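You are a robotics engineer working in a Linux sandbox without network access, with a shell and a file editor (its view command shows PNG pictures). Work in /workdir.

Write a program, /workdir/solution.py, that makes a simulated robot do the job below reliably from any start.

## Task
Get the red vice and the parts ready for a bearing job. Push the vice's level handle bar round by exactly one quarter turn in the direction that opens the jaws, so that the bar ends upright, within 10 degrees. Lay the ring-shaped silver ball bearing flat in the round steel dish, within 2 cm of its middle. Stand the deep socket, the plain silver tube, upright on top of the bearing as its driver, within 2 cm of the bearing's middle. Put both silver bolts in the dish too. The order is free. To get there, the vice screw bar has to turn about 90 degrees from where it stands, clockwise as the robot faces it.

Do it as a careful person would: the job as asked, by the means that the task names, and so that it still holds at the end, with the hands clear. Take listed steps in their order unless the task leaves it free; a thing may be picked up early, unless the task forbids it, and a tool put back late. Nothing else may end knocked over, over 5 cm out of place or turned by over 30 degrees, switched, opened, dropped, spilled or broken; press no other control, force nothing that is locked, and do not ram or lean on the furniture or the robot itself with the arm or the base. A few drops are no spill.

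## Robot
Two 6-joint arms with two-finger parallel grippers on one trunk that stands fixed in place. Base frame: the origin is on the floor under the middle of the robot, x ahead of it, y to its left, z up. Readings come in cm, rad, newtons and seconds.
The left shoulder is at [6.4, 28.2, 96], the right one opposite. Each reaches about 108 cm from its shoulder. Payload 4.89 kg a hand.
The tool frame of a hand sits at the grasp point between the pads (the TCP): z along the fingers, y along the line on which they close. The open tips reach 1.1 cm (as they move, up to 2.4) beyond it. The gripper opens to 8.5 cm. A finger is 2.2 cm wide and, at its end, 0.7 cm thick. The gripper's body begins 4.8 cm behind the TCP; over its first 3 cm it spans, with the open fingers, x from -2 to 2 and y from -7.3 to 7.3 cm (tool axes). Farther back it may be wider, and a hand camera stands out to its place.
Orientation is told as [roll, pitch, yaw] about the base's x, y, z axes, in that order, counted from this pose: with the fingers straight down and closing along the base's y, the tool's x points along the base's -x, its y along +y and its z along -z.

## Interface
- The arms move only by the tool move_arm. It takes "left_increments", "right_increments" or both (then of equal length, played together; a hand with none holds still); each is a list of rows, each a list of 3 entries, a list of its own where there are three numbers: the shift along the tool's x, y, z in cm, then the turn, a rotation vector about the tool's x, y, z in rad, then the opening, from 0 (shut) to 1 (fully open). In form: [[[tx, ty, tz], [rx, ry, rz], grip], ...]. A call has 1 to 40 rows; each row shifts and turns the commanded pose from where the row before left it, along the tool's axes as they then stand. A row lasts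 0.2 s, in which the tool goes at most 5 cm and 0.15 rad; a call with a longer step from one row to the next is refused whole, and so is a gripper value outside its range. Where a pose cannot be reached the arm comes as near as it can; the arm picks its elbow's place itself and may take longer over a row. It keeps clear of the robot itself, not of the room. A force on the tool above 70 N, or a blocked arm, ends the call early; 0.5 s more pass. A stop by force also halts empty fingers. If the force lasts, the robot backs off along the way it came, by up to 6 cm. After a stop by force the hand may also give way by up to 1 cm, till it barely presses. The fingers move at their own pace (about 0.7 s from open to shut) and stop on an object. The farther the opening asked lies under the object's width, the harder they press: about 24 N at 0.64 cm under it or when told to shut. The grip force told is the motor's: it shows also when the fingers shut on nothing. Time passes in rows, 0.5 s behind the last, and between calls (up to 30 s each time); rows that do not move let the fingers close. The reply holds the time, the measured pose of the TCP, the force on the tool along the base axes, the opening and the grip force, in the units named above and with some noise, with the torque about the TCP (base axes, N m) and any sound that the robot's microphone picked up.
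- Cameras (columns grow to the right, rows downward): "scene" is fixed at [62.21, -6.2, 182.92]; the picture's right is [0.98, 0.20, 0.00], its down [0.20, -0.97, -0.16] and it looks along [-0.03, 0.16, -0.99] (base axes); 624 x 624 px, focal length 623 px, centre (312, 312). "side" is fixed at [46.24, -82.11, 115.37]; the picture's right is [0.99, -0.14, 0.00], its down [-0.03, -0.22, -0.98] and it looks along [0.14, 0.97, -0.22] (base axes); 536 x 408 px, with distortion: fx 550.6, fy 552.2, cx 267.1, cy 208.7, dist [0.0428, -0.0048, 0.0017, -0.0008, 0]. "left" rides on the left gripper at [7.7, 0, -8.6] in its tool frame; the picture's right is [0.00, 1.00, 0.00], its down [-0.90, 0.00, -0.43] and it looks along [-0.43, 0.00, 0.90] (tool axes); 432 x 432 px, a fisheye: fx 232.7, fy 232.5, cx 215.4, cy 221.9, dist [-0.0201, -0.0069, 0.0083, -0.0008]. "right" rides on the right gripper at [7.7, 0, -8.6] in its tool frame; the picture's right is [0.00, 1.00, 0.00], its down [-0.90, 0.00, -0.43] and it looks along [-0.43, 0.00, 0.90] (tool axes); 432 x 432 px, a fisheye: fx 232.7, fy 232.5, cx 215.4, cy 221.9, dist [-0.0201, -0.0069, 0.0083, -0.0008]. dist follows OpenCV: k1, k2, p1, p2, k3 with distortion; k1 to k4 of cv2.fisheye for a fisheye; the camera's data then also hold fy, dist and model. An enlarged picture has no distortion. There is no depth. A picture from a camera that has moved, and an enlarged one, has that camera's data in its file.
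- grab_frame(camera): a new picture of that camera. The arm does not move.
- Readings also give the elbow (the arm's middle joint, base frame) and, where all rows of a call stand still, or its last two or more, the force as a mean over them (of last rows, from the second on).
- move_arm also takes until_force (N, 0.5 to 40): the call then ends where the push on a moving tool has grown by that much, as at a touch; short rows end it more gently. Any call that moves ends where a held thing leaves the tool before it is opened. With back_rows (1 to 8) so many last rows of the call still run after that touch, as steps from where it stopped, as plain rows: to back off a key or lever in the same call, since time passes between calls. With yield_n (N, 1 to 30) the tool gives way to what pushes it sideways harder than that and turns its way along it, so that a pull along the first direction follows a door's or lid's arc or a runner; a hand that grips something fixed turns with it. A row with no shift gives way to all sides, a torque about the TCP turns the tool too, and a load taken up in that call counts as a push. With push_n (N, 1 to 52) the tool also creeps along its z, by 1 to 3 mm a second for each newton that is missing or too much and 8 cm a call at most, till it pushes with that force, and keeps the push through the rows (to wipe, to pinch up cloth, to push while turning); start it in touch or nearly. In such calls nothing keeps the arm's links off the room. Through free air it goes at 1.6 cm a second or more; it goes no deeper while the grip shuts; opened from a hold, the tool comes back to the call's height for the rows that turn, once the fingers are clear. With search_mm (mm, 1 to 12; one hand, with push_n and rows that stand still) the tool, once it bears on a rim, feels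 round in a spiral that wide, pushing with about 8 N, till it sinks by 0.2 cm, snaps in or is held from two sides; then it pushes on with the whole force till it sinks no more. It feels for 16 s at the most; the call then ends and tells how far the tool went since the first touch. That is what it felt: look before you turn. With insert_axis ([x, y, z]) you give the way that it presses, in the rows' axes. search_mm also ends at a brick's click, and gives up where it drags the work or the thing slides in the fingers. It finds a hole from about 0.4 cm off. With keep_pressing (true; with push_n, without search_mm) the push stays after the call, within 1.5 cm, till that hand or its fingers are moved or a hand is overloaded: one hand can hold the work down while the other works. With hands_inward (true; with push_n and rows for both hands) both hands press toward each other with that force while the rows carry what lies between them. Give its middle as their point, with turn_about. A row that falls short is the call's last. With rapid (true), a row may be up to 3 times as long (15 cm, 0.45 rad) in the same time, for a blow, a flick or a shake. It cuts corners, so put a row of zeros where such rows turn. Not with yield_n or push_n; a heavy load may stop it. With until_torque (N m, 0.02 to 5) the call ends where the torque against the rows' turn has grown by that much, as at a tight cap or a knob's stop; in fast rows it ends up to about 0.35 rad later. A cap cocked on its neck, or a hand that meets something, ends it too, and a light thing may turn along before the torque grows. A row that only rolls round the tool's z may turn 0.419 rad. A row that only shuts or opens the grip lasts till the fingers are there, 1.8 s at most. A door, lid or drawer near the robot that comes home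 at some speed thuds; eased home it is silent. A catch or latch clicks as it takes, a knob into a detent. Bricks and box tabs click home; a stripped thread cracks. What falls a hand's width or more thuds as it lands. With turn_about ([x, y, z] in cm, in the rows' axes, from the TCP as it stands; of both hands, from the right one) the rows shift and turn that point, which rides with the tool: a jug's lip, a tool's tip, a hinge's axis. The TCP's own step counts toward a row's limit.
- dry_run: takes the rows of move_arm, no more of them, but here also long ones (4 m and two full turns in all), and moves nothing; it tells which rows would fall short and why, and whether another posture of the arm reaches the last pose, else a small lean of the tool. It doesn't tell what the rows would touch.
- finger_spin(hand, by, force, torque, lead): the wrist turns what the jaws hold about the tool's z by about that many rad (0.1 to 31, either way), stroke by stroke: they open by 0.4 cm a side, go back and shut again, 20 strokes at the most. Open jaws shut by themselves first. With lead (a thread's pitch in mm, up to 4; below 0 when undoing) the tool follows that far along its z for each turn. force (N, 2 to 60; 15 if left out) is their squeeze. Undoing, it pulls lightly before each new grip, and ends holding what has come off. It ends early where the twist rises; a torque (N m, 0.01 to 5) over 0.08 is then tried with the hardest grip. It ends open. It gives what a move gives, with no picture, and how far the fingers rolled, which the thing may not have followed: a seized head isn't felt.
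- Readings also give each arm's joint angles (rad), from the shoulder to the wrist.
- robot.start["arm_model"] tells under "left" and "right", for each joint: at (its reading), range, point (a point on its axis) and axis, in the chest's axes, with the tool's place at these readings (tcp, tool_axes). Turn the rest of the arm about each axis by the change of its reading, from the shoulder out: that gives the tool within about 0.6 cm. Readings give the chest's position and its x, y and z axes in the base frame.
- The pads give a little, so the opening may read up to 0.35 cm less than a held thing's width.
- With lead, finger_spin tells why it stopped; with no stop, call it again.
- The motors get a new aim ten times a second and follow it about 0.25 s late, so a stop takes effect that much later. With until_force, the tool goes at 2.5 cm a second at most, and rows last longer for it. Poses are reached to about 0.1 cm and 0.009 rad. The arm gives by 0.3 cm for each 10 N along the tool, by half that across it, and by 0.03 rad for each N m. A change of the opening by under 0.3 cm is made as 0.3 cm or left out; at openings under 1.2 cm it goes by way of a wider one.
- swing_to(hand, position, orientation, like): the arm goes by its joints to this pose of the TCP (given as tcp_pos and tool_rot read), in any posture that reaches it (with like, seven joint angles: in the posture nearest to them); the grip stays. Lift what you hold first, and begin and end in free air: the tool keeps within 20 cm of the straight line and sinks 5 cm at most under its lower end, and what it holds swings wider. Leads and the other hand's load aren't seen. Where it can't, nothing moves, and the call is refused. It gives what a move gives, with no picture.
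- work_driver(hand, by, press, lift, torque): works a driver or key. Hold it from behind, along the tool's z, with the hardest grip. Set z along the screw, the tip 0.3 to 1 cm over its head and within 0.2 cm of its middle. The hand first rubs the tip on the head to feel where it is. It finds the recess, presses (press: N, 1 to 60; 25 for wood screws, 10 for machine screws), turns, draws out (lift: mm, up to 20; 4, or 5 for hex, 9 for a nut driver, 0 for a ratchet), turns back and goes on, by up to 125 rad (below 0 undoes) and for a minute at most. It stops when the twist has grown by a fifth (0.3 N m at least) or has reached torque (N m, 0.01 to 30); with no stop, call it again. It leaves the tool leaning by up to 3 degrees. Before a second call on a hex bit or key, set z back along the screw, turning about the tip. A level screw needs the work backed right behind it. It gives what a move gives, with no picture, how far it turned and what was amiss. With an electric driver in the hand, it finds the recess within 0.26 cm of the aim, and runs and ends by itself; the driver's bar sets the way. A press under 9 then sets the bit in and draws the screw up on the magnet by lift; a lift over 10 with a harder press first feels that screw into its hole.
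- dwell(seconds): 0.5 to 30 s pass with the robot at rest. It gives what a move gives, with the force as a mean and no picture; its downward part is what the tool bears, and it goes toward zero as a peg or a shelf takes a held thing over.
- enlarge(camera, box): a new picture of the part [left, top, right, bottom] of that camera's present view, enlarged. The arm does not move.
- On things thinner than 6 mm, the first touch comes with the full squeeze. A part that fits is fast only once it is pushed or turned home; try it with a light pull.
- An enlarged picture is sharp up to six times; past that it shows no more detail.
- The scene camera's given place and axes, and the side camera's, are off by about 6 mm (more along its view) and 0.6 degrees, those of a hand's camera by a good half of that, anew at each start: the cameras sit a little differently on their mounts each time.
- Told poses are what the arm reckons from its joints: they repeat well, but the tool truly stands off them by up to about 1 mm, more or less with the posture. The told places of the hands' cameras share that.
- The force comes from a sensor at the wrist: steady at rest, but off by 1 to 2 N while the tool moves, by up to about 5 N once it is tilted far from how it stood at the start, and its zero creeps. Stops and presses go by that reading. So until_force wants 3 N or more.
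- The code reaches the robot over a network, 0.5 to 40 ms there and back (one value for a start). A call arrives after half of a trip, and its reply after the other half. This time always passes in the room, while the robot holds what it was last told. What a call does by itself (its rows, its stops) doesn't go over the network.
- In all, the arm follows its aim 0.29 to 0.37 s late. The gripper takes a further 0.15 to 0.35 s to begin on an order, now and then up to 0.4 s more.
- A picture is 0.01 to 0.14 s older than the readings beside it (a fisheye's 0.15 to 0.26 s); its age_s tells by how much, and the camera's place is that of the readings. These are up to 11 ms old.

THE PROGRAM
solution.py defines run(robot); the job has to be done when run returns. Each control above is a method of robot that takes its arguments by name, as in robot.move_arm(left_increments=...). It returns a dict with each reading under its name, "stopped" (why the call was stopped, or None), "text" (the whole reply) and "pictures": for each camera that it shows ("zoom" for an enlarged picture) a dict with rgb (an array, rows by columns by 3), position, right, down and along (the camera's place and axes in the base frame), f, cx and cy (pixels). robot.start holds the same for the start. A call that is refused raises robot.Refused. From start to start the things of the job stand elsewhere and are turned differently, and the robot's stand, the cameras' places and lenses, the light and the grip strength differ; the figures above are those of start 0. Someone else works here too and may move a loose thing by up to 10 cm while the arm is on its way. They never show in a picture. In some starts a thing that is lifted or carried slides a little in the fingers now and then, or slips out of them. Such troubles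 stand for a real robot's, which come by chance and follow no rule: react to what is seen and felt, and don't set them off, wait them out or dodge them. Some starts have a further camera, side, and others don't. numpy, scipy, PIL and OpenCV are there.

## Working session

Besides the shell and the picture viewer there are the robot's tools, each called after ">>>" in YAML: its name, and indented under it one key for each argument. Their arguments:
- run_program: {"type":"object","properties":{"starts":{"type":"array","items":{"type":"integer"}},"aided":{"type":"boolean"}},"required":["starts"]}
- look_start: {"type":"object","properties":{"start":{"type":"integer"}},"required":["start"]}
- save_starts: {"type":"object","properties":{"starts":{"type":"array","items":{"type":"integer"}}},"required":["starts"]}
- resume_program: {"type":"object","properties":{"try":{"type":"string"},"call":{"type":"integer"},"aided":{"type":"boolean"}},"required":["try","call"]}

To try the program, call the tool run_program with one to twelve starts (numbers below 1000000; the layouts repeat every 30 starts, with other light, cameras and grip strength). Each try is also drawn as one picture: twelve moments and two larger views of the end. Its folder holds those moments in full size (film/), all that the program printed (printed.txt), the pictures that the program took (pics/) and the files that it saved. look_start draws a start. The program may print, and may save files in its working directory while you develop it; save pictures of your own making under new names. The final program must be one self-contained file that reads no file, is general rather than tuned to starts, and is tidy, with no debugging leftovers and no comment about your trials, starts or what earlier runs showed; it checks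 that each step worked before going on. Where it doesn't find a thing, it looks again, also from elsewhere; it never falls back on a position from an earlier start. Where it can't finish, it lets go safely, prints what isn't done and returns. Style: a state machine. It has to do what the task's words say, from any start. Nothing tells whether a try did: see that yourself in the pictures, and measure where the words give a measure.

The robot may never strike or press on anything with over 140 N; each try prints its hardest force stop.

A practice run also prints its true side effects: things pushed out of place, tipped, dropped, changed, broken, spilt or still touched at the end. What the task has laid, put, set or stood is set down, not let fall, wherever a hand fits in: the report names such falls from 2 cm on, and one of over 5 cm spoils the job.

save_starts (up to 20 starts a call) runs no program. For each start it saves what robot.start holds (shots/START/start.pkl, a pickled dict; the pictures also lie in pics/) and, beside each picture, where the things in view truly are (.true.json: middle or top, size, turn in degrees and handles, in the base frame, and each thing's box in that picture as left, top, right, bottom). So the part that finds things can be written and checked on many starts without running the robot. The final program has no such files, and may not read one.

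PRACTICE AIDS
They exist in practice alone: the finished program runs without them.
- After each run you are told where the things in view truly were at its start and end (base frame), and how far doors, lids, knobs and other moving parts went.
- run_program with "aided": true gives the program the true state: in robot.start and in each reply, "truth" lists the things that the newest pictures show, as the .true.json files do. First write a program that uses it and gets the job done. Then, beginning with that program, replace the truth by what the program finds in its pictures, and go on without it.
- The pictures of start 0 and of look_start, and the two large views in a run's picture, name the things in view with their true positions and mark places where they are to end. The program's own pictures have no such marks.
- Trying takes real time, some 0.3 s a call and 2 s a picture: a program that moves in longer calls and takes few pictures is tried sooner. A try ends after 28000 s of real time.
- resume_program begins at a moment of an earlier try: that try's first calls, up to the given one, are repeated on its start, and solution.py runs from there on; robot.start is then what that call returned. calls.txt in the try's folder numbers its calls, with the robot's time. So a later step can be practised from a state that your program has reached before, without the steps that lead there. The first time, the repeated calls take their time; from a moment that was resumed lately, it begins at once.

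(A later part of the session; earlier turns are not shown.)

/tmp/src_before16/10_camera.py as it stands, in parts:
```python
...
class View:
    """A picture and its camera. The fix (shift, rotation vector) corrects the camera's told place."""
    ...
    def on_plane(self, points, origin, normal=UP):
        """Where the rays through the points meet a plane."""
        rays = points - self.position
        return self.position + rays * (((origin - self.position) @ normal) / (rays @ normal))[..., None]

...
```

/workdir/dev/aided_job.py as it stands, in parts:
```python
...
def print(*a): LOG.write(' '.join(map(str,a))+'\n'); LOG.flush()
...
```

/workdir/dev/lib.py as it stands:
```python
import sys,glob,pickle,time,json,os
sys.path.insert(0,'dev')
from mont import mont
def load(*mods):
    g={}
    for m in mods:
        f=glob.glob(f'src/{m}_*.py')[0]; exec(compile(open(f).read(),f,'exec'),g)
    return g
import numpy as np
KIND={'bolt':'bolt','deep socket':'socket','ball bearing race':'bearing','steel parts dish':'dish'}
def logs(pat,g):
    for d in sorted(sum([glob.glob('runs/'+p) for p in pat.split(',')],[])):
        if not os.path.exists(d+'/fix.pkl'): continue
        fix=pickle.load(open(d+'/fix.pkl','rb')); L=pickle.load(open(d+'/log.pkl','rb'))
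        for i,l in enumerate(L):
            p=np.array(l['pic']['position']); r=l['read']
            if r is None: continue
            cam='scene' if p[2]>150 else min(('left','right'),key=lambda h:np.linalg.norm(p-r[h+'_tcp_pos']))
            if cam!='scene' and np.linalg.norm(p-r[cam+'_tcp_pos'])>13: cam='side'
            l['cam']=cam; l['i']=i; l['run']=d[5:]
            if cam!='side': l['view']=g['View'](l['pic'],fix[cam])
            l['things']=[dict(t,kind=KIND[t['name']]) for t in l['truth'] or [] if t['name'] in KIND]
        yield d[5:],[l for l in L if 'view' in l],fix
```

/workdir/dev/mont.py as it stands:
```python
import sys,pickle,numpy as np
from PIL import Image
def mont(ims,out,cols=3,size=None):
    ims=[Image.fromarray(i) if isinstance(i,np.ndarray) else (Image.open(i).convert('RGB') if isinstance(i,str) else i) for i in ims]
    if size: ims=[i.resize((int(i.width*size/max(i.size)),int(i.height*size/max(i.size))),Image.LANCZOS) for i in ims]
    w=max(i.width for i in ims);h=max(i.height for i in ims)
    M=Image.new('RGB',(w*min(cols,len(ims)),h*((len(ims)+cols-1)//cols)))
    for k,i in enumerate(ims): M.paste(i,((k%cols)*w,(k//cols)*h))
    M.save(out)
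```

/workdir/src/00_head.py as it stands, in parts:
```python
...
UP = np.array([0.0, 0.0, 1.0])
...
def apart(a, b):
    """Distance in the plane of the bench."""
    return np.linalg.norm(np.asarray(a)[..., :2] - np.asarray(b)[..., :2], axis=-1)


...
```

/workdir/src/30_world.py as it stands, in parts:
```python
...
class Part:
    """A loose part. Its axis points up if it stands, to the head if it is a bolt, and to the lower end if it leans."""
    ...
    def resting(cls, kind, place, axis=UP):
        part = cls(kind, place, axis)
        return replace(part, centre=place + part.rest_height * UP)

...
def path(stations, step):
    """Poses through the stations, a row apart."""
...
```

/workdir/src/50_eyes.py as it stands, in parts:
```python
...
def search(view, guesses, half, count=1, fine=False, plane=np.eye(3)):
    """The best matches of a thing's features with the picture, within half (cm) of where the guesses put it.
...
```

```bash
cd /workdir && grep -v '^      pic' runs/020_start91/log.txt | cut -c1-260; grep -v '^      pic' runs/020_start100/log.txt | cut -c1-260
```

```text
calibrate>find_vice [47 cpu 11] bench 80.11 marks 4184
find_vice>survey [47 cpu 14] vice[54.88, 6.92, 84.71] h0.0 a0.0 s0.56 dish [94.72, 15.76, 80.11]
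survey>feel_bench [47 cpu 25] dish[94.72, 15.76] bolt[67.92, -30.21, 80.96] h142 s0.47 socket[73.32, -15.74, 83.11] h0 s0.71 bolt[87.17, -15.44, 80.96] h177 s0.54 bearing[93.11, -8.79, 80.71] h0 s0.75
    stop left stopped in row 20 (left hand): TOUCH; the commanded pose now lies on t err [-0.07, -0.0, 1.33] w 0.0 F [0.0, 0.2, 1.1]
feel_bench>find_vice [90 cpu 27] bench 79.94 marks 4193
find_vice>turn_bar [97 cpu 28] vice[54.88, 6.91, 84.54] h0.0 a0.0 s0.57 dish [99.9, 12.09, 79.94]
turn_bar>turn_bar [123 cpu 29] 
turn_bar>survey [130 cpu 30] 
survey>choose [134 cpu 34] dish[99.9, 12.09] bolt[67.92, -30.26, 80.79] h140 s0.46 socket[73.32, -15.79, 82.94] h0 s0.80 bolt[87.17, -15.44, 80.79] h180 s0.61 bearing[93.16, -8.79, 80.54] h0 s0.79
choose>approach [134 cpu 36] left bolt[67.92, -30.26, 80.79] h140 s0.46 DISH [67.42, -29.63, 82.94, -0.07, -0.35, -0.7] open 2.7 -> [101.77, 9.2, 84.43, -0.42, -0.35, 0.79] cost 3.8
approach>survey [149 cpu 36] bolt[67.92, -30.26, 80.79] h140 s0.46 | truth 
survey>choose [155 cpu 39] dish[99.9, 12.09] bolt[67.92, -30.26, 80.79] h140 s0.45 socket[73.32, -15.79, 82.94] h0 s0.80 bolt[87.17, -15.44, 80.79] h180 s0.61 bearing[93.16, -8.79, 80.54] h0 s0.79
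choose>approach [155 cpu 44] left bolt[67.92, -30.26, 80.79] h140 s0.45 DISH [68.74, -30.52, 83.04, -0.14, -0.26, -0.7] open 2.7 -> [102.62, 13.63, 84.41, 0.42, -0.26, -1.05] cost 7.2
approach>grasp [171 cpu 44] bolt[68.07, -30.36, 80.79] h142 s0.24 | truth 
grasp>carry [180 cpu 44] w 0.95
carry>aim [187 cpu 44] 
aim>set_down [187 cpu 44] bolt[68.07, -30.36, 80.79] h142 s0.24 | truth 
    stop left stopped in row 17 (left hand): TOUCH; the commanded pose now lies on t err [0.03, -0.04, 0.78] w 0.95 F [0.9, 1.1, 1.3]
set_down>survey [199 cpu 44] 
survey>choose [204 cpu 46] dish[99.89, 12.08] bolt[103.29, 15.08, 82.19] h124 s0.60 socket[73.32, -15.79, 82.94] h0 s0.80 bolt[87.17, -15.44, 80.79] h180 s0.61 bearing[93.16, -8.79, 80.54] h0 s0.79
choose>approach [204 cpu 49] left bolt[87.17, -15.44, 80.79] h180 s0.61 DISH [86.34, -15.1, 83.06, -0.14, -0.35, -0.0] open 2.7 -> [101.69, 9.21, 84.43, -0.42, -0.35, 0.79] cost 4.8
approach>grasp [216 cpu 49] bolt[87.37, -15.44, 80.79] h180 s0.32 | truth 
grasp>carry [225 cpu 49] w 0.95
carry>aim [230 cpu 49] 
aim>set_down [230 cpu 49] bolt[87.37, -15.44, 80.79] h180 s0.32 | truth 
    stop left stopped in row 14 (left hand): TOUCH; the commanded pose now lies on t err [-0.01, -0.0, 1.08] w 0.95 F [0.1, 1.3, 0.6]
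set_down>survey [241 cpu 49] 
survey>choose [247 cpu 66] dish[99.88, 12.1] bolt[103.28, 15.05, 82.19] h124 s0.61 socket[73.32, -15.79, 82.94] h0 s0.80 bearing[93.16, -8.79, 80.54] h0 s0.79 bolt[103.18, 8.8, 82.19] h-143 s0.40
choose>approach [247 cpu 66] left bearing[93.16, -8.79, 80.54] h0 s0.79 DISH [92.31, -8.29, 82.65, 0.0, -0.44, -0.52] open 5.7 -> [98.93, 12.35, 84.05, 0.0, -0.44, -0.26] cost 2.1
approach>grasp [273 cpu 66] bearing[93.36, -8.84, 80.54] h0 s0.53 | truth 
grasp>carry [282 cpu 66] w 4.01
carry>aim [286 cpu 66] 
aim>set_down [286 cpu 67] bearing[93.36, -8.84, 80.54] h0 s0.53 | truth 
    stop left stopped in row 16 (left hand): TOUCH; the commanded pose now lies on t err [0.0, -0.02, 0.93] w 4.01 F [0.3, 1.3, 0.9]
set_down>survey [297 cpu 67] 
survey>choose [302 cpu 81] dish[99.88, 12.1] bearing[99.73, 12.05, 81.94] h0 s0.77 bolt[103.28, 15.1, 82.19] h126 s0.61 socket[73.32, -15.79, 82.94] h0 s0.80 bolt[103.18, 8.8, 82.19] h-143 s0.40
choose>approach [302 cpu 81] left socket[73.32, -15.79, 82.94] h0 s0.80 DISH [73.03, -15.5, 84.32, 0.0, -0.44, -0.79] open 4.2 -> [99.33, 12.15, 86.92, 0.0, -0.44, -0.26] cost 1.6
approach>grasp [325 cpu 81] socket[73.52, -15.94, 82.94] h0 s0.70 | truth 
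grasp>carry [334 cpu 81] w 2.48
carry>aim [340 cpu 81] 
aim>set_down [340 cpu 81] socket[73.52, -15.94, 82.94] h0 s0.70 | truth 
    stop left stopped in row 9 (left hand): TOUCH; the commanded pose now lies on th err [0.04, -0.0, 0.77] w 2.45 F [1.2, 1.3, 0.3]
set_down>survey [358 cpu 81] 
survey>choose [363 cpu 95] dish[99.88, 12.1] bearing[99.74, 12.03, 81.94] h0 s0.48 socket[99.44, 12.03, 85.54] h0 s0.81 bolt[103.28, 15.1, 82.19] h126 s0.60 bolt[103.18, 8.8, 82.19] h-143 s0.42
choose>finish [363 cpu 95] 
finish>None [363 cpu 95] 
calibrate>find_vice [48 cpu 11] bench 80.20 marks 4731
find_vice>survey [48 cpu 13] vice[54.85, 11.98, 84.8] h0.0 a0.0 s0.63 dish [86.86, 15.73, 80.2]
survey>feel_bench [48 cpu 23] dish[86.86, 15.73] bolt[70.44, -12.78, 81.05] h-109 s0.47 bolt[87.4, -19.32, 81.05] h173 s0.61 bearing[90.85, -3.68, 80.8] h0 s0.83 socket[76.9, -2.98, 83.2] h0 s0.69
    stop left stopped in row 22 (left hand): TOUCH; the commanded pose now lies on t err [0.01, -0.06, 1.29] w 0.0 F [-0.1, -0.1, 1.1]
feel_bench>find_vice [88 cpu 24] bench 79.99 marks 4682
find_vice>turn_bar [94 cpu 25] vice[54.84, 12.02, 84.59] h0.0 a0.0 s0.64 dish [86.91, 15.78, 79.99]
turn_bar>turn_bar [120 cpu 26] 
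turn_bar>survey [127 cpu 27] 
survey>choose [131 cpu 29] dish[86.91, 15.78] bolt[70.44, -12.83, 80.84] h-109 s0.51 bolt[87.45, -19.37, 80.84] h173 s0.64 bearing[90.85, -3.63, 80.59] h0 s0.87 socket[76.9, -2.98, 82.99] h0 s0.74
choose>approach [131 cpu 38] left bolt[70.44, -12.83, 80.84] h-109 s0.51 DISH [70.44, -12.83, 82.64, 0.0, 0.0, -1.92] open 2.7 -> [89.93, 16.59, 84.12, 0.21, 0.0, -1.31] cost 1.3
approach>grasp [150 cpu 38] bolt[70.34, -12.88, 80.84] h-109 s0.32 | truth 
grasp>carry [159 cpu 38] w 0.95
carry>aim [165 cpu 38] 
aim>set_down [165 cpu 39] bolt[70.34, -12.88, 80.84] h-109 s0.32 | truth 
    stop left stopped in row 17 (left hand): TOUCH; the commanded pose now lies on t err [0.1, 0.02, 0.9] w 0.95 F [0.5, 0.0, 1.4]
set_down>survey [177 cpu 39] 
survey>choose [181 cpu 40] dish[86.91, 15.78] bolt[90.41, 16.73, 82.24] h-72 s0.45 bolt[87.45, -19.37, 80.84] h173 s0.65 bearing[90.85, -3.63, 80.59] h0 s0.88 socket[76.9, -2.98, 82.99] h0 s0.74
choose>approach [181 cpu 46] right bolt[87.45, -19.37, 80.84] h173 s0.65 DISH [86.5, -19.25, 82.87, 0.0, -0.44, -0.12] open 2.7 -> [83.88, 16.44, 84.27, 0.0, -0.44, 1.31] cost 4.8
approach>survey [196 cpu 46] bolt[87.45, -19.37, 80.84] h173 s0.65 | truth 
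survey>choose [201 cpu 48] dish[86.91, 15.78] bolt[90.41, 16.73, 82.24] h-72 s0.45 bolt[87.45, -19.37, 80.84] h173 s0.65 bearing[90.85, -3.63, 80.59] h0 s0.87 socket[76.9, -2.98, 82.99] h0 s0.74
choose>approach [201 cpu 53] right bolt[87.45, -19.37, 80.84] h173 s0.65 bench [87.45, -19.37, 82.64, 0.0, 0.0, -0.12] open 2.7 -> [70.4, -13.31, 82.64, 0.0, 0.0, -0.71] cost 0.7
approach>grasp [214 cpu 53] bolt[87.35, -19.27, 80.84] h173 s0.38 | truth 
grasp>carry [223 cpu 53] w 0.95
carry>set_down [226 cpu 53] 
    stop right stopped in row 16 (right hand): TOUCH; the commanded pose now lies on  err [-0.04, -0.01, 2.03] w 0.95 F [1.1, -0.3, 0.5]
set_down>survey [238 cpu 53] 
survey>choose [242 cpu 56] dish[86.91, 15.78] bolt[90.41, 16.73, 82.24] h-72 s0.45 bearing[90.85, -3.63, 80.59] h0 s0.87 socket[76.9, -2.98, 82.99] h0 s0.74 bolt[70.41, -13.17, 80.84] h140 s0.60
choose>approach [242 cpu 59] left bolt[70.41, -13.17, 80.84] h140 s0.60 DISH [70.41, -13.17, 82.64, 0.0, 0.0, -0.7] open 2.7 -> [84.21, 14.22, 84.12, -0.21, 0.0, -1.05] cost 1.2
approach>grasp [255 cpu 59] bolt[70.31, -13.22, 80.84] h136 s0.43 | truth 
grasp>carry [264 cpu 59] w 0.95
    stop left stopped in row 10 (left hand): the held thing left the tool; the comma err [-7.87, -15.37, 2.63] w 0.0 F [0.3, 0.4, 0.8]
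carry>recover [270 cpu 59] 
recover>survey [272 cpu 59] 
survey>choose [276 cpu 61] dish[86.91, 15.78] bolt[90.41, 16.73, 82.24] h-72 s0.45 bearing[90.85, -3.63, 80.59] h0 s0.87 socket[76.9, -2.98, 82.99] h0 s0.76 bolt[74.45, -5.68, 80.84] h133 s0.56
choose>approach [276 cpu 67] right bolt[74.45, -5.68, 80.84] h133 s0.56 DISH [75.87, -7.72, 83.11, -0.14, -0.44, 2.32] open 2.7 -> [83.5, 14.98, 84.5, 0.1, -0.44, 1.31] cost 10.0
approach>grasp [292 cpu 67] bolt[74.55, -5.83, 80.84] h133 s0.51 | truth 
grasp>survey [304 cpu 67] w 2.68
survey>choose [310 cpu 69] dish[86.91, 15.78] bolt[90.41, 16.73, 82.24] h-72 s0.45 bearing[90.85, -3.63, 80.59] h0 s0.87 socket[76.9, -2.98, 82.99] h0 s0.77 bolt[74.95, -5.23, 80.84] h133 s0.58
choose>approach [310 cpu 73] right bolt[74.95, -5.23, 80.84] h133 s0.58 bench [76.51, -7.42, 83.04, 0.14, 0.52, -0.82] open 1.9 -> [72.23, -13.29, 83.04, 0.14, 0.52, -0.69] cost 8.9
approach>grasp [323 cpu 73] bolt[75.0, -5.08, 80.84] h133 s0.59 | truth 
grasp>survey [334 cpu 73] w 1.87
survey>choose [339 cpu 75] dish[86.91, 15.78] bolt[90.41, 16.73, 82.24] h-72 s0.45 bearing[90.85, -3.63, 80.59] h0 s0.87 socket[76.9, -2.98, 82.99] h0 s0.76 bolt[75.2, -5.03, 80.84] h133 s0.55
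choose>approach [339 cpu 79] right bolt[75.2, -5.03, 80.84] h133 s0.55 bench [76.81, -7.63, 83.13, -0.21, -0.61, 2.32] open 2.7 -> [72.33, -13.68, 83.13, -0.21, -0.61, 2.45] cost 16.7
approach>grasp [355 cpu 80] bolt[75.3, -5.18, 80.84] h133 s0.51 | truth 
grasp>survey [366 cpu 80] w 2.68
survey>choose [373 cpu 82] dish[86.91, 15.78] bolt[90.41, 16.73, 82.24] h-72 s0.45 bearing[90.85, -3.63, 80.59] h0 s0.87 socket[76.95, -2.93, 82.99] h0 s0.73 bolt[75.35, -4.88, 80.84] h136 s0.52
choose>approach [373 cpu 85] right bolt[75.35, -4.88, 80.84] h136 s0.52 bench [77.12, -7.32, 83.06, -0.21, -0.61, 2.39] open 1.9 -> [72.31, -13.64, 83.06, -0.21, -0.61, 2.45] cost 26.2
approach>grasp [387 cpu 85] bolt[75.5, -4.98, 80.84] h133 s0.50 | truth 
grasp>survey [398 cpu 85] w 1.87
survey>choose [405 cpu 87] dish[86.91, 15.78] bolt[90.41, 16.73, 82.24] h-72 s0.45 bearing[90.85, -3.63, 80.59] h0 s0.87 socket[77.0, -2.88, 82.99] h0 s0.69 bolt[75.65, -4.73, 80.84] h140 s0.46
choose>approach [405 cpu 88] left bearing[90.85, -3.63, 80.59] h0 s0.87 DISH [90.37, -3.35, 82.66, 0.0, -0.26, -0.52] open 5.7 -> [86.36, 15.78, 84.06, 0.0, -0.26, -0.0] cost 1.0
approach>grasp [416 cpu 88] bearing[90.8, -3.73, 80.59] h0 s0.60 | truth 
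grasp>carry [425 cpu 88] w 3.96
carry>aim [428 cpu 88] 
aim>set_down [428 cpu 88] bearing[90.8, -3.73, 80.59] h0 s0.60 | truth 
    stop left stopped in row 17 (left hand): TOUCH; the commanded pose now lies on t err [0.01, -0.03, 0.97] w 3.96 F [0.4, 0.8, 0.6]
set_down>survey [440 cpu 88] 
survey>choose [445 cpu 90] dish[86.91, 15.78] bearing[86.86, 15.88, 81.99] h0 s0.85 bolt[90.41, 16.73, 82.24] h-72 s0.46 socket[77.0, -2.88, 82.99] h0 s0.69 bolt[75.65, -4.73, 80.84] h140 s0.46
choose>approach [445 cpu 144] left socket[77.0, -2.88, 82.99] h0 s0.69 bench [77.0, -2.88, 84.59, 0.0, 0.0, -0.52] open 4.2 -> [70.4, -13.31, 84.59, 0.0, 0.0, -0.52] cost 0.9
approach>grasp [483 cpu 145] socket[76.9, -2.98, 82.99] h0 s0.80 | truth 
grasp>carry [492 cpu 145] w 2.48
carry>set_down [495 cpu 145] 
    stop left stopped in row 7 (left hand): TOUCH; the commanded pose now lies on th err [-0.02, 0.01, 2.0] w 2.48 F [0.3, 0.7, 0.9]
set_down>survey [513 cpu 145] 
survey>choose [519 cpu 146] dish[86.91, 15.78] bearing[86.86, 15.88, 81.99] h0 s0.85 bolt[90.41, 16.73, 82.24] h-72 s0.46 bolt[75.75, -4.63, 80.84] h136 s0.60 socket[70.47, -13.25, 82.99] h0 s0.77
choose>approach [519 cpu 197] left bolt[75.75, -4.63, 80.84] h136 s0.60 DISH [75.94, -4.41, 82.9, -0.14, 0.0, -0.75] open 2.7 -> [84.87, 12.24, 84.31, -0.1, 0.0, -0.52] cost 7.2
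approach>grasp [557 cpu 197] bolt[75.65, -4.68, 80.84] h136 s0.45 | truth 
grasp>carry [567 cpu 197] w 1.01
carry>aim [570 cpu 198] 
aim>set_down [570 cpu 198] bolt[75.65, -4.68, 80.84] h136 s0.45 | truth 
    stop left stopped in row 18 (left hand): TOUCH; the commanded pose now lies on t err [0.05, 0.02, 0.78] w 1.01 F [0.5, 0.6, 1.4]
set_down>survey [582 cpu 198] 
survey>choose [587 cpu 199] dish[86.91, 15.78] bearing[86.86, 15.98, 81.99] h0 s0.86 bolt[90.41, 16.73, 82.24] h-72 s0.46 bolt[84.81, 12.18, 82.24] h150 s0.46 socket[70.47, -13.25, 82.99] h0 s0.76
choose>approach [587 cpu 199] left socket[70.47, -13.25, 82.99] h0 s0.76 DISH [70.47, -13.25, 84.59, 0.0, 0.0, -0.79] open 4.2 -> [86.86, 15.98, 87.19, 0.0, 0.0, -0.79] cost 0.0
approach>grasp [596 cpu 199] socket[70.42, -13.2, 82.99] h0 s0.76 | truth 
grasp>carry [605 cpu 199] w 2.32
carry>aim [611 cpu 199] 
aim>set_down [611 cpu 199] socket[70.42, -13.2, 82.99] h0 s0.76 | truth 
    stop left stopped in row 6 (left hand): TOUCH; the commanded pose now lies on th err [0.07, -0.06, 0.94] w 2.32 F [0.4, 0.5, 1.0]
set_down>survey [628 cpu 199] 
survey>choose [651 cpu 213] dish[86.91, 15.78] bearing[86.76, 16.08, 81.99] h0 s0.55 bolt[84.76, 12.18, 82.24] h150 s0.45 bolt[90.46, 16.73, 82.24] h-72 s0.42 socket[86.93, 16.07, 85.59] h0 s0.78
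choose>finish [651 cpu 213] 
finish>None [655 cpu 213] 
```

```bash
cd /workdir && awk '/^set_down>survey \[297/,/^choose>approach \[301/' runs/020_start99/log.txt | cut -c1-200 | head -70; cat dev/dishpics.py | head -40; cat dev/env.py
```

```text
set_down>survey [297 cpu 47] 
      pic58 rough dish[84.7, 6.49, 80.0] s0.72
      pic58 fine dish[84.65, 6.49, 80.0] s0.77
      pic59 fine bearing[84.9, 6.99, 82.0] h0 s0.46
      pic59 fine bearing[85.0, 3.09, 82.0] h0 s0.18
      pic59 fine socket[84.95, 6.54, 84.4] h0 s0.71
      pic59 fine bolt[83.65, 10.29, 82.25] h16 s0.56
      pic59 fine bolt[85.6, 3.24, 82.25] h13 s0.56
      pic60 fine socket[62.58, -31.41, 83.0] h0 s0.25
      pic61 fine socket[62.58, -4.66, 83.0] h0 s0.26
      pic62 fine socket[58.93, 1.49, 83.0] h0 s0.28
      pic62 fine socket[62.63, 1.49, 83.0] h0 s0.26
      pic62 fine socket[71.83, 0.44, 83.0] h0 s0.27
      pic62 fine socket[62.58, -2.51, 83.0] h0 s0.25
      pic63 fine socket[71.83, 13.3, 83.0] h0 s0.35
      pic63 fine socket[58.93, 14.6, 83.0] h0 s0.33
      pic63 fine socket[62.68, 14.6, 83.0] h0 s0.30
      pic63 fine socket[64.83, 26.6, 83.0] h0 s0.29
      pic64 fine socket[64.88, 26.6, 83.0] h0 s0.29
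      pic64 fine socket[61.23, 32.4, 83.0] h0 s0.25
      pic64 fine socket[59.03, 32.4, 83.0] h0 s0.25
      pic64 fine socket[64.83, 24.85, 83.0] h0 s0.26
      pic67 fine socket[84.92, 6.74, 83.0] h0 s0.68
      pic67 fine socket[76.27, 6.29, 83.0] h0 s0.25
      pic74 fine socket~[84.45, 7.64, 82.65] h106 s0.35
      pic74 fine socket~[84.65, 9.19, 82.65] h-84 s0.32
      pic74 fine socket~[85.5, 3.24, 82.65] h-77 s0.22
      pic74 fine socket~[81.8, 8.79, 82.65] h16 s0.22
      pic74 fine socket~[84.5, 7.79, 83.35] h-77 s0.36
      pic74 fine socket~[84.65, 9.29, 83.35] h-83 s0.34
      pic74 fine socket~[85.5, 3.39, 83.35] h-77 s0.30
      pic74 fine socket~[85.25, 4.94, 83.35] h97 s0.27
      pic74 fine socket~[84.6, 8.14, 83.93] h-74 s0.39
      pic74 fine socket~[85.25, 3.39, 83.93] h-80 s0.31
      pic74 fine socket~[85.15, 5.24, 83.93] h97 s0.29
      pic74 fine socket~[82.15, 8.69, 83.93] h-167 s0.27
      pic74 fine socket~[75.93, 2.89, 81.25] h89 s0.23
      pic74 fine socket~[75.88, 8.74, 81.25] h87 s0.26
      pic74 fine socket~[61.88, 13.35, 81.25] h-87 s0.30
      pic74 fine socket~[64.33, 25.9, 81.25] h-62 s0.26
      pic74 fine socket~[63.03, 25.75, 81.25] h-109 s0.21
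      pic74 fine socket~[64.28, 25.95, 81.25] h117 s0.26
      pic74 fine socket~[84.42, 7.89, 81.25] h106 s0.28
      pic74 fine socket~[85.47, 5.64, 81.25] h106 s0.28
      pic74 fine socket~[84.57, 9.39, 81.25] h-84 s0.24
      pic74 fine socket~[85.17, 3.24, 81.25] h-84 s0.20
survey>choose [301 cpu 62] dish[84.65, 6.49] bearing[84.9, 6.99, 82.0] h0 s0.46 bolt[83.65, 10.29, 82.25] h16 s0.56 bolt[85.6, 3.24, 82.25] h13 s0.56 socket~[84.6, 8.14, 83.93] h-74 s0.39
choose>approach [301 cpu 62] left socket~[84.6, 8.14, 83.93] h-74 s0.39 bench [84.64, 7.99, 85.73, 0.0, 0.09, -1.29] open 4.2 -> [88.3, 22.34, 84.33, 0.0, 0.09, -1.8] cost 1.6
import sys; sys.path.insert(0,'dev')
from lib import *
import cv2,re
g=load('00','10','30'); globals().update(g)
ims=[]
for r in sorted(glob.glob('runs/'+sys.argv[1])):
    P=pickle.load(open(f'{r}/pics.pkl','rb')); L=open(f'{r}/log.txt').read()
    if 'DROP' not in L: continue
    i=int(re.search(r'pic(\d+)',L[L.index('DROP'):]).group(1))+1
    p=P[i]; im=cv2.resize(p['pic']['rgb'],(320,320),interpolation=cv2.INTER_AREA); cv2.putText(im,r[-2:],(5,20),0,.7,(255,255,0),2); ims.append(im)
mont(ims,'/tmp/c.png',4)
import sys; sys.path.insert(0,'dev')
from lib import *
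import cv2
G=load('00','10','30','40','50','60'); globals().update(G)
class FakeArm(Arm):
    pose=None
def env(run,vy,dish,parts):
    W=pickle.load(open(f'runs/{run}/world.pkl','rb'))
    class R: start=pickle.load(open('shots/%d/start.pkl'%(int(run.split('start')[1])%30%20),'rb'))
    link=Link(R); arms=[FakeArm(link,'left'),FakeArm(link,'right')]
    w=World(W['bench'],cv2.convexHull(W['marks'][:,:2].astype(np.float32))[:,0],Vice(np.array([54.8,vy,84.6]),0.),Clutter(*W['clutter']),np.r_[dish,W['bench']])
    for k,x,y,*h in parts: w.parts.append(Part.resting(k,w.ground(np.array([x,y,0.])),level(np.radians(h[0])) if h else UP))
    return w,arms,Planner(w,arms)
def why(arm,w,pose,opening,load=None,ignore=()):
    ok,links=arm.posture(pose[None]); shape=gripper_shape(opening)
    pts=np.r_[pose[:3]+shape[:,:3]@axes_of(pose).T,links[0]]; rad=np.r_[shape[:,3],np.full(links.shape[1],5.)]
    out=[]
    for name,f in [('vice',w.vice.distance),('clutter',w.clutter.distance),('dish',w.dish_distance)]+[(p.kind,p.distance) for p in w.parts if p not in ignore]:
        g=f(pts)-rad; i=g.argmin()
        if g[i]<1.5: out.append('%s %.2f@%s'%(name,g[i],np.round(shape[i,:3],1).tolist() if i<len(shape) else 'link%d'%(i-len(shape))))
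    return ('' if ok[0] else 'UNREACH ')+'; '.join(out)
def show(m): return None if m is None else '%s %s %s -> %s cost %.1f'%(m.arm.name,'DISH' if m.to_dish else 'bench',np.round(m.grasp,2).tolist(),np.round(m.place,2).tolist(),m.cost)
```

```bash
cd /workdir && cat dev/lib.py; python - <<'E'
import sys; sys.path.insert(0,'dev')
from lib import *
import cv2
P=pickle.load(open('runs/020_start99/pics.pkl','rb'))
print(len(P)); print(P[59]['pic']['position'],P[59]['name'])
ims=[cv2.resize(P[i]['pic']['rgb'],(500,500)) for i in (52,59,len(P)-1)]
for i in range(45,60): print(i,P[i]['name'])
mont(ims,'/tmp/c.png',3)
E
```

```text
import sys,glob,pickle,time,json,os
sys.path.insert(0,'dev')
from mont import mont
def load(*mods):
    g={}
    for m in mods:
        f=glob.glob(f'src/{m}_*.py')[0]; exec(compile(open(f).read(),f,'exec'),g)
    return g
import numpy as np
KIND={'bolt':'bolt','deep socket':'socket','ball bearing race':'bearing','steel parts dish':'dish'}
def logs(pat,g):
    for d in sorted(sum([glob.glob('runs/'+p) for p in pat.split(',')],[])):
        if not os.path.exists(d+'/fix.pkl'): continue
        fix=pickle.load(open(d+'/fix.pkl','rb')); L=pickle.load(open(d+'/log.pkl','rb'))
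        for i,l in enumerate(L):
            p=np.array(l['pic']['position']); r=l['read']
            if r is None: continue
            cam='scene' if p[2]>150 else min(('left','right'),key=lambda h:np.linalg.norm(p-r[h+'_tcp_pos']))
            if cam!='scene' and np.linalg.norm(p-r[cam+'_tcp_pos'])>13: cam='side'
            l['cam']=cam; l['i']=i; l['run']=d[5:]
            if cam!='side': l['view']=g['View'](l['pic'],fix[cam])
            l['things']=[dict(t,kind=KIND[t['name']]) for t in l['truth'] or [] if t['name'] in KIND]
        yield d[5:],[l for l in L if 'view' in l],fix
148
[ 85.36  -7.07 182.69] survey_scene
45 approach_right
46 aim_right
47 survey_scene
48 survey_scene
49 survey_scene
50 survey_scene
51 approach_right
52 aim_right
53 survey_scene
54 survey_scene
55 survey_scene
56 approach_left
57 aim_left
58 survey_scene
59 survey_scene
```

View /tmp/c.png

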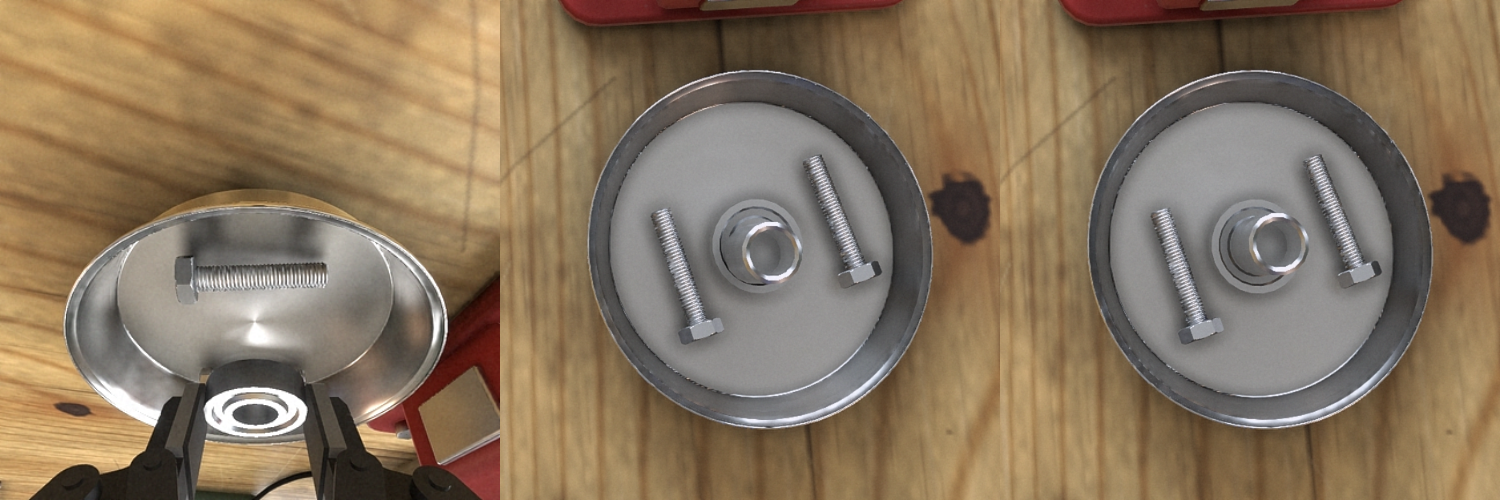

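```bash
cd /workdir && cat > dev/t40.py <<'E'
import sys; sys.path.insert(0,'dev')
from lib import *
import cv2,re
g=load('00','10','30','40','50'); globals().update(g)
rows=[]
for r in sorted(sum([glob.glob('runs/'+p) for p in sys.argv[1].split(',')],[])):
    if not os.path.exists(r+'/pics.pkl'): continue
    P=pickle.load(open(f'{r}/pics.pkl','rb')); L=open(f'{r}/log.txt').read().split('\n')
    pic=None; seen=set()
    for i,l in enumerate(L):
        m=re.match(r'\s+pic(\d+) fine dish\[(.*?)\]',l)
        if m: pic=int(m.group(1))+1; dish=np.array(eval(m.group(2)))
        if l.startswith('survey>') and pic and pic<len(P) and P[pic]['cam']=='scene':
            b=re.search(r'bearing\[(.*?)\]',l); s=re.search(r'socket(~?)\[(.*?)\]',l)
            if not b or not s: continue
            b=np.array(eval(b.group(1))); sc=np.array(eval(s.group(2)))
            if apart(b,dish)>2: continue
            cov=apart(sc,b)<2
            if cov in seen: continue
            seen.add(cov)
            v=View(P[pic]['pic'],P[pic]['fix'])
            B=search(v,[Part.resting('bearing',np.r_[b[:2],dish[2]+1.4])],1.0,fine=True)[0]
            C=search(v,[replace(Part.resting('bearing',np.r_[b[:2],dish[2]+1.4]),covered=True)],1.0,fine=True)[0]
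            S=search(v,[Part.resting('socket',np.r_[b[:2],dish[2]+1.4])],3.0,fine=True)[0]
            top=S.centre+3*UP
            off=apart(v.on_plane(top,B.centre+.6*UP),B.centre); offc=apart(v.on_plane(top,C.centre+.6*UP),C.centre)
            rows.append((cov,B.score,C.score,S.score,off,offc))
            print(r[5:],'cov' if cov else 'bare','slant %.2f'%(apart(v.position,dish)/100),'B %.2f C %.2f S %.2f off %.2f offc %.2f'%rows[-1][1:],flush=True)
E
python dev/t40.py '020_*,016_*,019_*' | sort -k2,2 -k4,4n
```

```text
020_start94 bare slant 0.05 B 0.80 C 0.79 S 0.78 off 0.05 offc 0.05
020_start99 bare slant 0.13 B 0.81 C 0.80 S 0.80 off 0.08 offc 0.13
020_start100 bare slant 0.14 B 0.85 C 0.85 S 0.83 off 0.01 offc 0.01
016_start73 bare slant 0.16 B 0.84 C 0.83 S 0.83 off 0.05 offc 0.05
020_start95 bare slant 0.16 B 0.83 C 0.82 S 0.83 off 0.08 offc 0.08
016_start65 bare slant 0.17 B 0.81 C 0.80 S 0.81 off 0.08 offc 0.08
019_start76 bare slant 0.17 B 0.80 C 0.80 S 0.77 off 0.00 offc 0.00
019_start70 bare slant 0.19 B 0.80 C 0.80 S 0.79 off 0.06 offc 0.06
019_start74 bare slant 0.19 B 0.82 C 0.81 S 0.79 off 0.04 offc 0.04
016_start69 bare slant 0.21 B 0.83 C 0.81 S 0.82 off 0.09 offc 0.09
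016_start68 bare slant 0.22 B 0.79 C 0.78 S 0.77 off 0.02 offc 0.02
020_start98 bare slant 0.22 B 0.81 C 0.81 S 0.79 off 0.10 offc 0.10
016_start64 bare slant 0.24 B 0.83 C 0.82 S 0.82 off 0.08 offc 0.08
016_start72 bare slant 0.24 B 0.79 C 0.77 S 0.76 off 0.04 offc 0.04
019_start64 bare slant 0.24 B 0.81 C 0.80 S 0.80 off 0.06 offc 0.06
020_start101 bare slant 0.24 B 0.76 C 0.74 S 0.72 off 0.06 offc 0.06
019_start66 bare slant 0.25 B 0.82 C 0.80 S 0.82 off 0.10 offc 0.10
019_start71 bare slant 0.25 B 0.79 C 0.79 S 0.75 off 0.02 offc 0.02
019_start78 bare slant 0.29 B 0.73 C 0.74 S 0.70 off 0.07 offc 0.12
020_start93 bare slant 0.33 B 0.79 C 0.77 S 0.77 off 0.04 offc 0.04
016_start60 bare slant 0.34 B 0.77 C 0.76 S 0.74 off 0.09 offc 0.09
020_start90 bare slant 0.37 B 0.81 C 0.82 S 0.77 off 0.08 offc 0.08
019_start79 bare slant 0.38 B 0.65 C 0.67 S 0.61 off 0.03 offc 0.02
020_start96 bare slant 0.38 B 0.82 C 0.83 S 0.81 off 0.05 offc 0.12
020_start91 bare slant 0.39 B 0.77 C 0.77 S 0.77 off 0.09 offc 0.09
020_start97 bare slant 0.39 B 0.75 C 0.75 S 0.72 off 0.03 offc 0.03
016_start63 bare slant 0.42 B 0.71 C 0.68 S 0.71 off 0.08 offc 0.08
019_start63 bare slant 0.42 B 0.73 C 0.70 S 0.73 off 0.07 offc 0.08
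019_start77 bare slant 0.47 B 0.74 C 0.71 S 0.76 off 0.03 offc 0.03
020_start92 bare slant 0.63 B 0.72 C 0.67 S 0.74 off 0.04 offc 0.04
020_start94 cov slant 0.05 B 0.64 C 0.74 S 0.81 off 0.38 offc 0.43
020_start99 cov slant 0.13 B 0.46 C 0.70 S 0.71 off 0.21 offc 0.67
020_start100 cov slant 0.14 B 0.55 C 0.77 S 0.75 off 0.32 offc 0.70
019_start76 cov slant 0.15 B 0.36 C 0.59 S 0.36 off 0.35 offc 0.42
016_start73 cov slant 0.16 B 0.46 C 0.71 S 0.69 off 0.53 offc 0.68
020_start95 cov slant 0.16 B 0.44 C 0.70 S 0.78 off 0.46 offc 0.91
016_start65 cov slant 0.17 B 0.40 C 0.63 S 0.73 off 1.85 offc 1.51
019_start70 cov slant 0.19 B 0.37 C 0.60 S 0.76 off 0.42 offc 1.22
019_start74 cov slant 0.19 B 0.34 C 0.57 S 0.73 off 0.44 offc 1.24
016_start69 cov slant 0.21 B 0.33 C 0.57 S 0.77 off 0.58 offc 1.30
016_start68 cov slant 0.22 B 0.34 C 0.54 S 0.81 off 0.49 offc 1.07
020_start98 cov slant 0.22 B 0.31 C 0.54 S 0.73 off 0.48 offc 1.35
016_start72 cov slant 0.24 B 0.33 C 0.52 S 0.77 off 1.95 offc 1.51
019_start64 cov slant 0.24 B 0.31 C 0.55 S 0.82 off 0.55 offc 1.08
020_start101 cov slant 0.24 B 0.29 C 0.49 S 0.84 off 2.06 offc 1.63
019_start66 cov slant 0.25 B 0.33 C 0.55 S 0.83 off 0.59 offc 1.18
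019_start71 cov slant 0.25 B 0.34 C 0.45 S 0.79 off 2.01 offc 1.64
020_start93 cov slant 0.33 B 0.32 C 0.47 S 0.78 off 2.16 offc 1.77
016_start60 cov slant 0.34 B 0.43 C 0.51 S 0.79 off 2.60 offc 2.28
020_start90 cov slant 0.37 B 0.41 C 0.56 S 0.81 off 2.47 offc 2.47
019_start79 cov slant 0.38 B 0.31 C 0.39 S 0.68 off 2.55 offc 2.15
020_start96 cov slant 0.38 B 0.40 C 0.51 S 0.85 off 2.62 offc 2.19
020_start91 cov slant 0.39 B 0.39 C 0.47 S 0.81 off 2.74 offc 2.39
020_start97 cov slant 0.39 B 0.37 C 0.53 S 0.79 off 2.49 offc 2.44
019_start63 cov slant 0.42 B 0.37 C 0.49 S 0.79 off 2.53 offc 2.53
019_start77 cov slant 0.47 B 0.41 C 0.56 S 0.82 off 2.66 offc 2.66
020_start92 cov slant 0.63 B 0.38 C 0.51 S 0.81 off 4.07 offc 3.90
```

```bash
cd /workdir && head -c 1500 runs/020_start100/calls.txt; echo; awk '$0 ~ /./' runs/020_start100/calls.txt | awk '{print substr($0,1,200)}' | sed -n 170,215p; python - <<'E'
import sys; sys.path.insert(0,'dev')
from lib import *
import cv2
P=pickle.load(open('runs/020_start100/pics.pkl','rb'))
idx=[i for i,p in enumerate(P) if p['name'].startswith('approach')]
print(idx)
ims=[cv2.resize(P[i]['pic']['rgb'],(400,400)) for i in idx[4:8]]
mont(ims,'/tmp/c.png',4)
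E
```

```text
1 1.7 s move_arm
2 4.0 s move_arm
3 5.2 s move_arm
4 7.3 s move_arm
5 7.3 s grab_frame
6 8.8 s move_arm
7 11.1 s move_arm
8 11.1 s grab_frame
9 14.8 s move_arm
10 14.8 s grab_frame
11 20.6 s move_arm
12 20.7 s grab_frame
13 24.1 s move_arm
14 24.2 s grab_frame
15 25.4 s move_arm
16 27.7 s move_arm
17 29.2 s move_arm
18 31.4 s move_arm
19 31.5 s grab_frame
20 35.1 s move_arm
21 35.2 s grab_frame
22 41.0 s move_arm
23 41.1 s grab_frame
24 44.5 s move_arm
25 44.6 s grab_frame
26 45.8 s move_arm
27 48.1 s move_arm
28 48.1 s enlarge
29 48.2 s enlarge
30 48.2 s enlarge
31 48.3 s enlarge
32 48.3 s enlarge
33 48.4 s enlarge
34 59.6 s enlarge
35 60.4 s grab_frame
36 60.6 s enlarge
37 61.6 s enlarge
38 61.9 s enlarge
39 62.8 s enlarge
40 64.3 s enlarge
41 65.7 s enlarge
42 67.1 s enlarge
43 68.2 s enlarge
44 69.6 s enlarge
45 71.0 s enlarge
46 73.5 s move_arm
47 78.8 s move_arm
48 82.1 s move_arm
49 87.0 s move_arm
50 88.4 s move_arm
51 94.8 s move_arm
52 94.8 s enlarge
53 95.6 s enlarge
54 99.2 s move_arm
55 100.9 s move_arm
56 103.4 s move_arm
57 103.4 s enlarge
58 106.6 s move_arm
59 108.2 s move_arm
60 111.1 s move_arm
61 117.8 s move_arm
62 119.3 s move_arm
63 120.7 s move_arm
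64 122.6 s move_arm
65 125.1 s move_arm
66 125.1 s enlarge
67 127.7 s move_arm
68 131.2 s move_arm
69 131.2 s enlarge
70 131.4 s enlarge
71 132.0 s enlarge
72 132.8 s enlarge
73 133.6 s enlarge
74 133.7 s enlarge
75 145.1 s move_arm
76 150.7 s move_arm
77 150.8 s enlarge
78 152.2 s move_arm
79 156.0 s move_a
170 362.4 s move_arm
171 364.9 s move_arm
172 366.9 s move_arm
173 373.6 s move_arm
174 373.6 s enlarge
175 373.8 s enlarge
176 374.5 s enlarge
177 375.0 s enlarge
178 380.6 s move_arm
179 387.2 s move_arm
180 387.3 s enlarge
181 388.7 s move_arm
182 392.6 s move_arm
183 394.4 s move_arm
184 396.7 s move_arm
185 398.8 s move_arm
186 405.4 s move_arm
187 405.5 s enlarge
188 405.7 s enlarge
189 406.5 s enlarge
190 407.2 s enlarge
191 410.8 s move_arm
192 416.2 s move_arm
193 416.3 s enlarge
194 417.6 s move_arm
195 421.6 s move_arm
196 423.5 s move_arm
197 425.4 s move_arm
198 428.9 s move_arm
199 428.9 s enlarge
200 430.3 s move_arm
201 432.4 s move_arm
202 436.2 s move_arm
203 438.1 s move_arm
204 440.6 s move_arm
205 445.2 s move_arm
206 445.3 s enlarge
207 445.5 s enlarge
208 446.4 s enlarge
209 478.3 s move_arm
210 483.6 s move_arm
211 483.6 s enlarge
212 484.9 s move_arm
213 489.0 s move_arm
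214 490.8 s move_arm
215 492.9 s move_arm
[37, 44, 50, 56, 61, 66, 71, 76, 81, 86, 91, 96]
```

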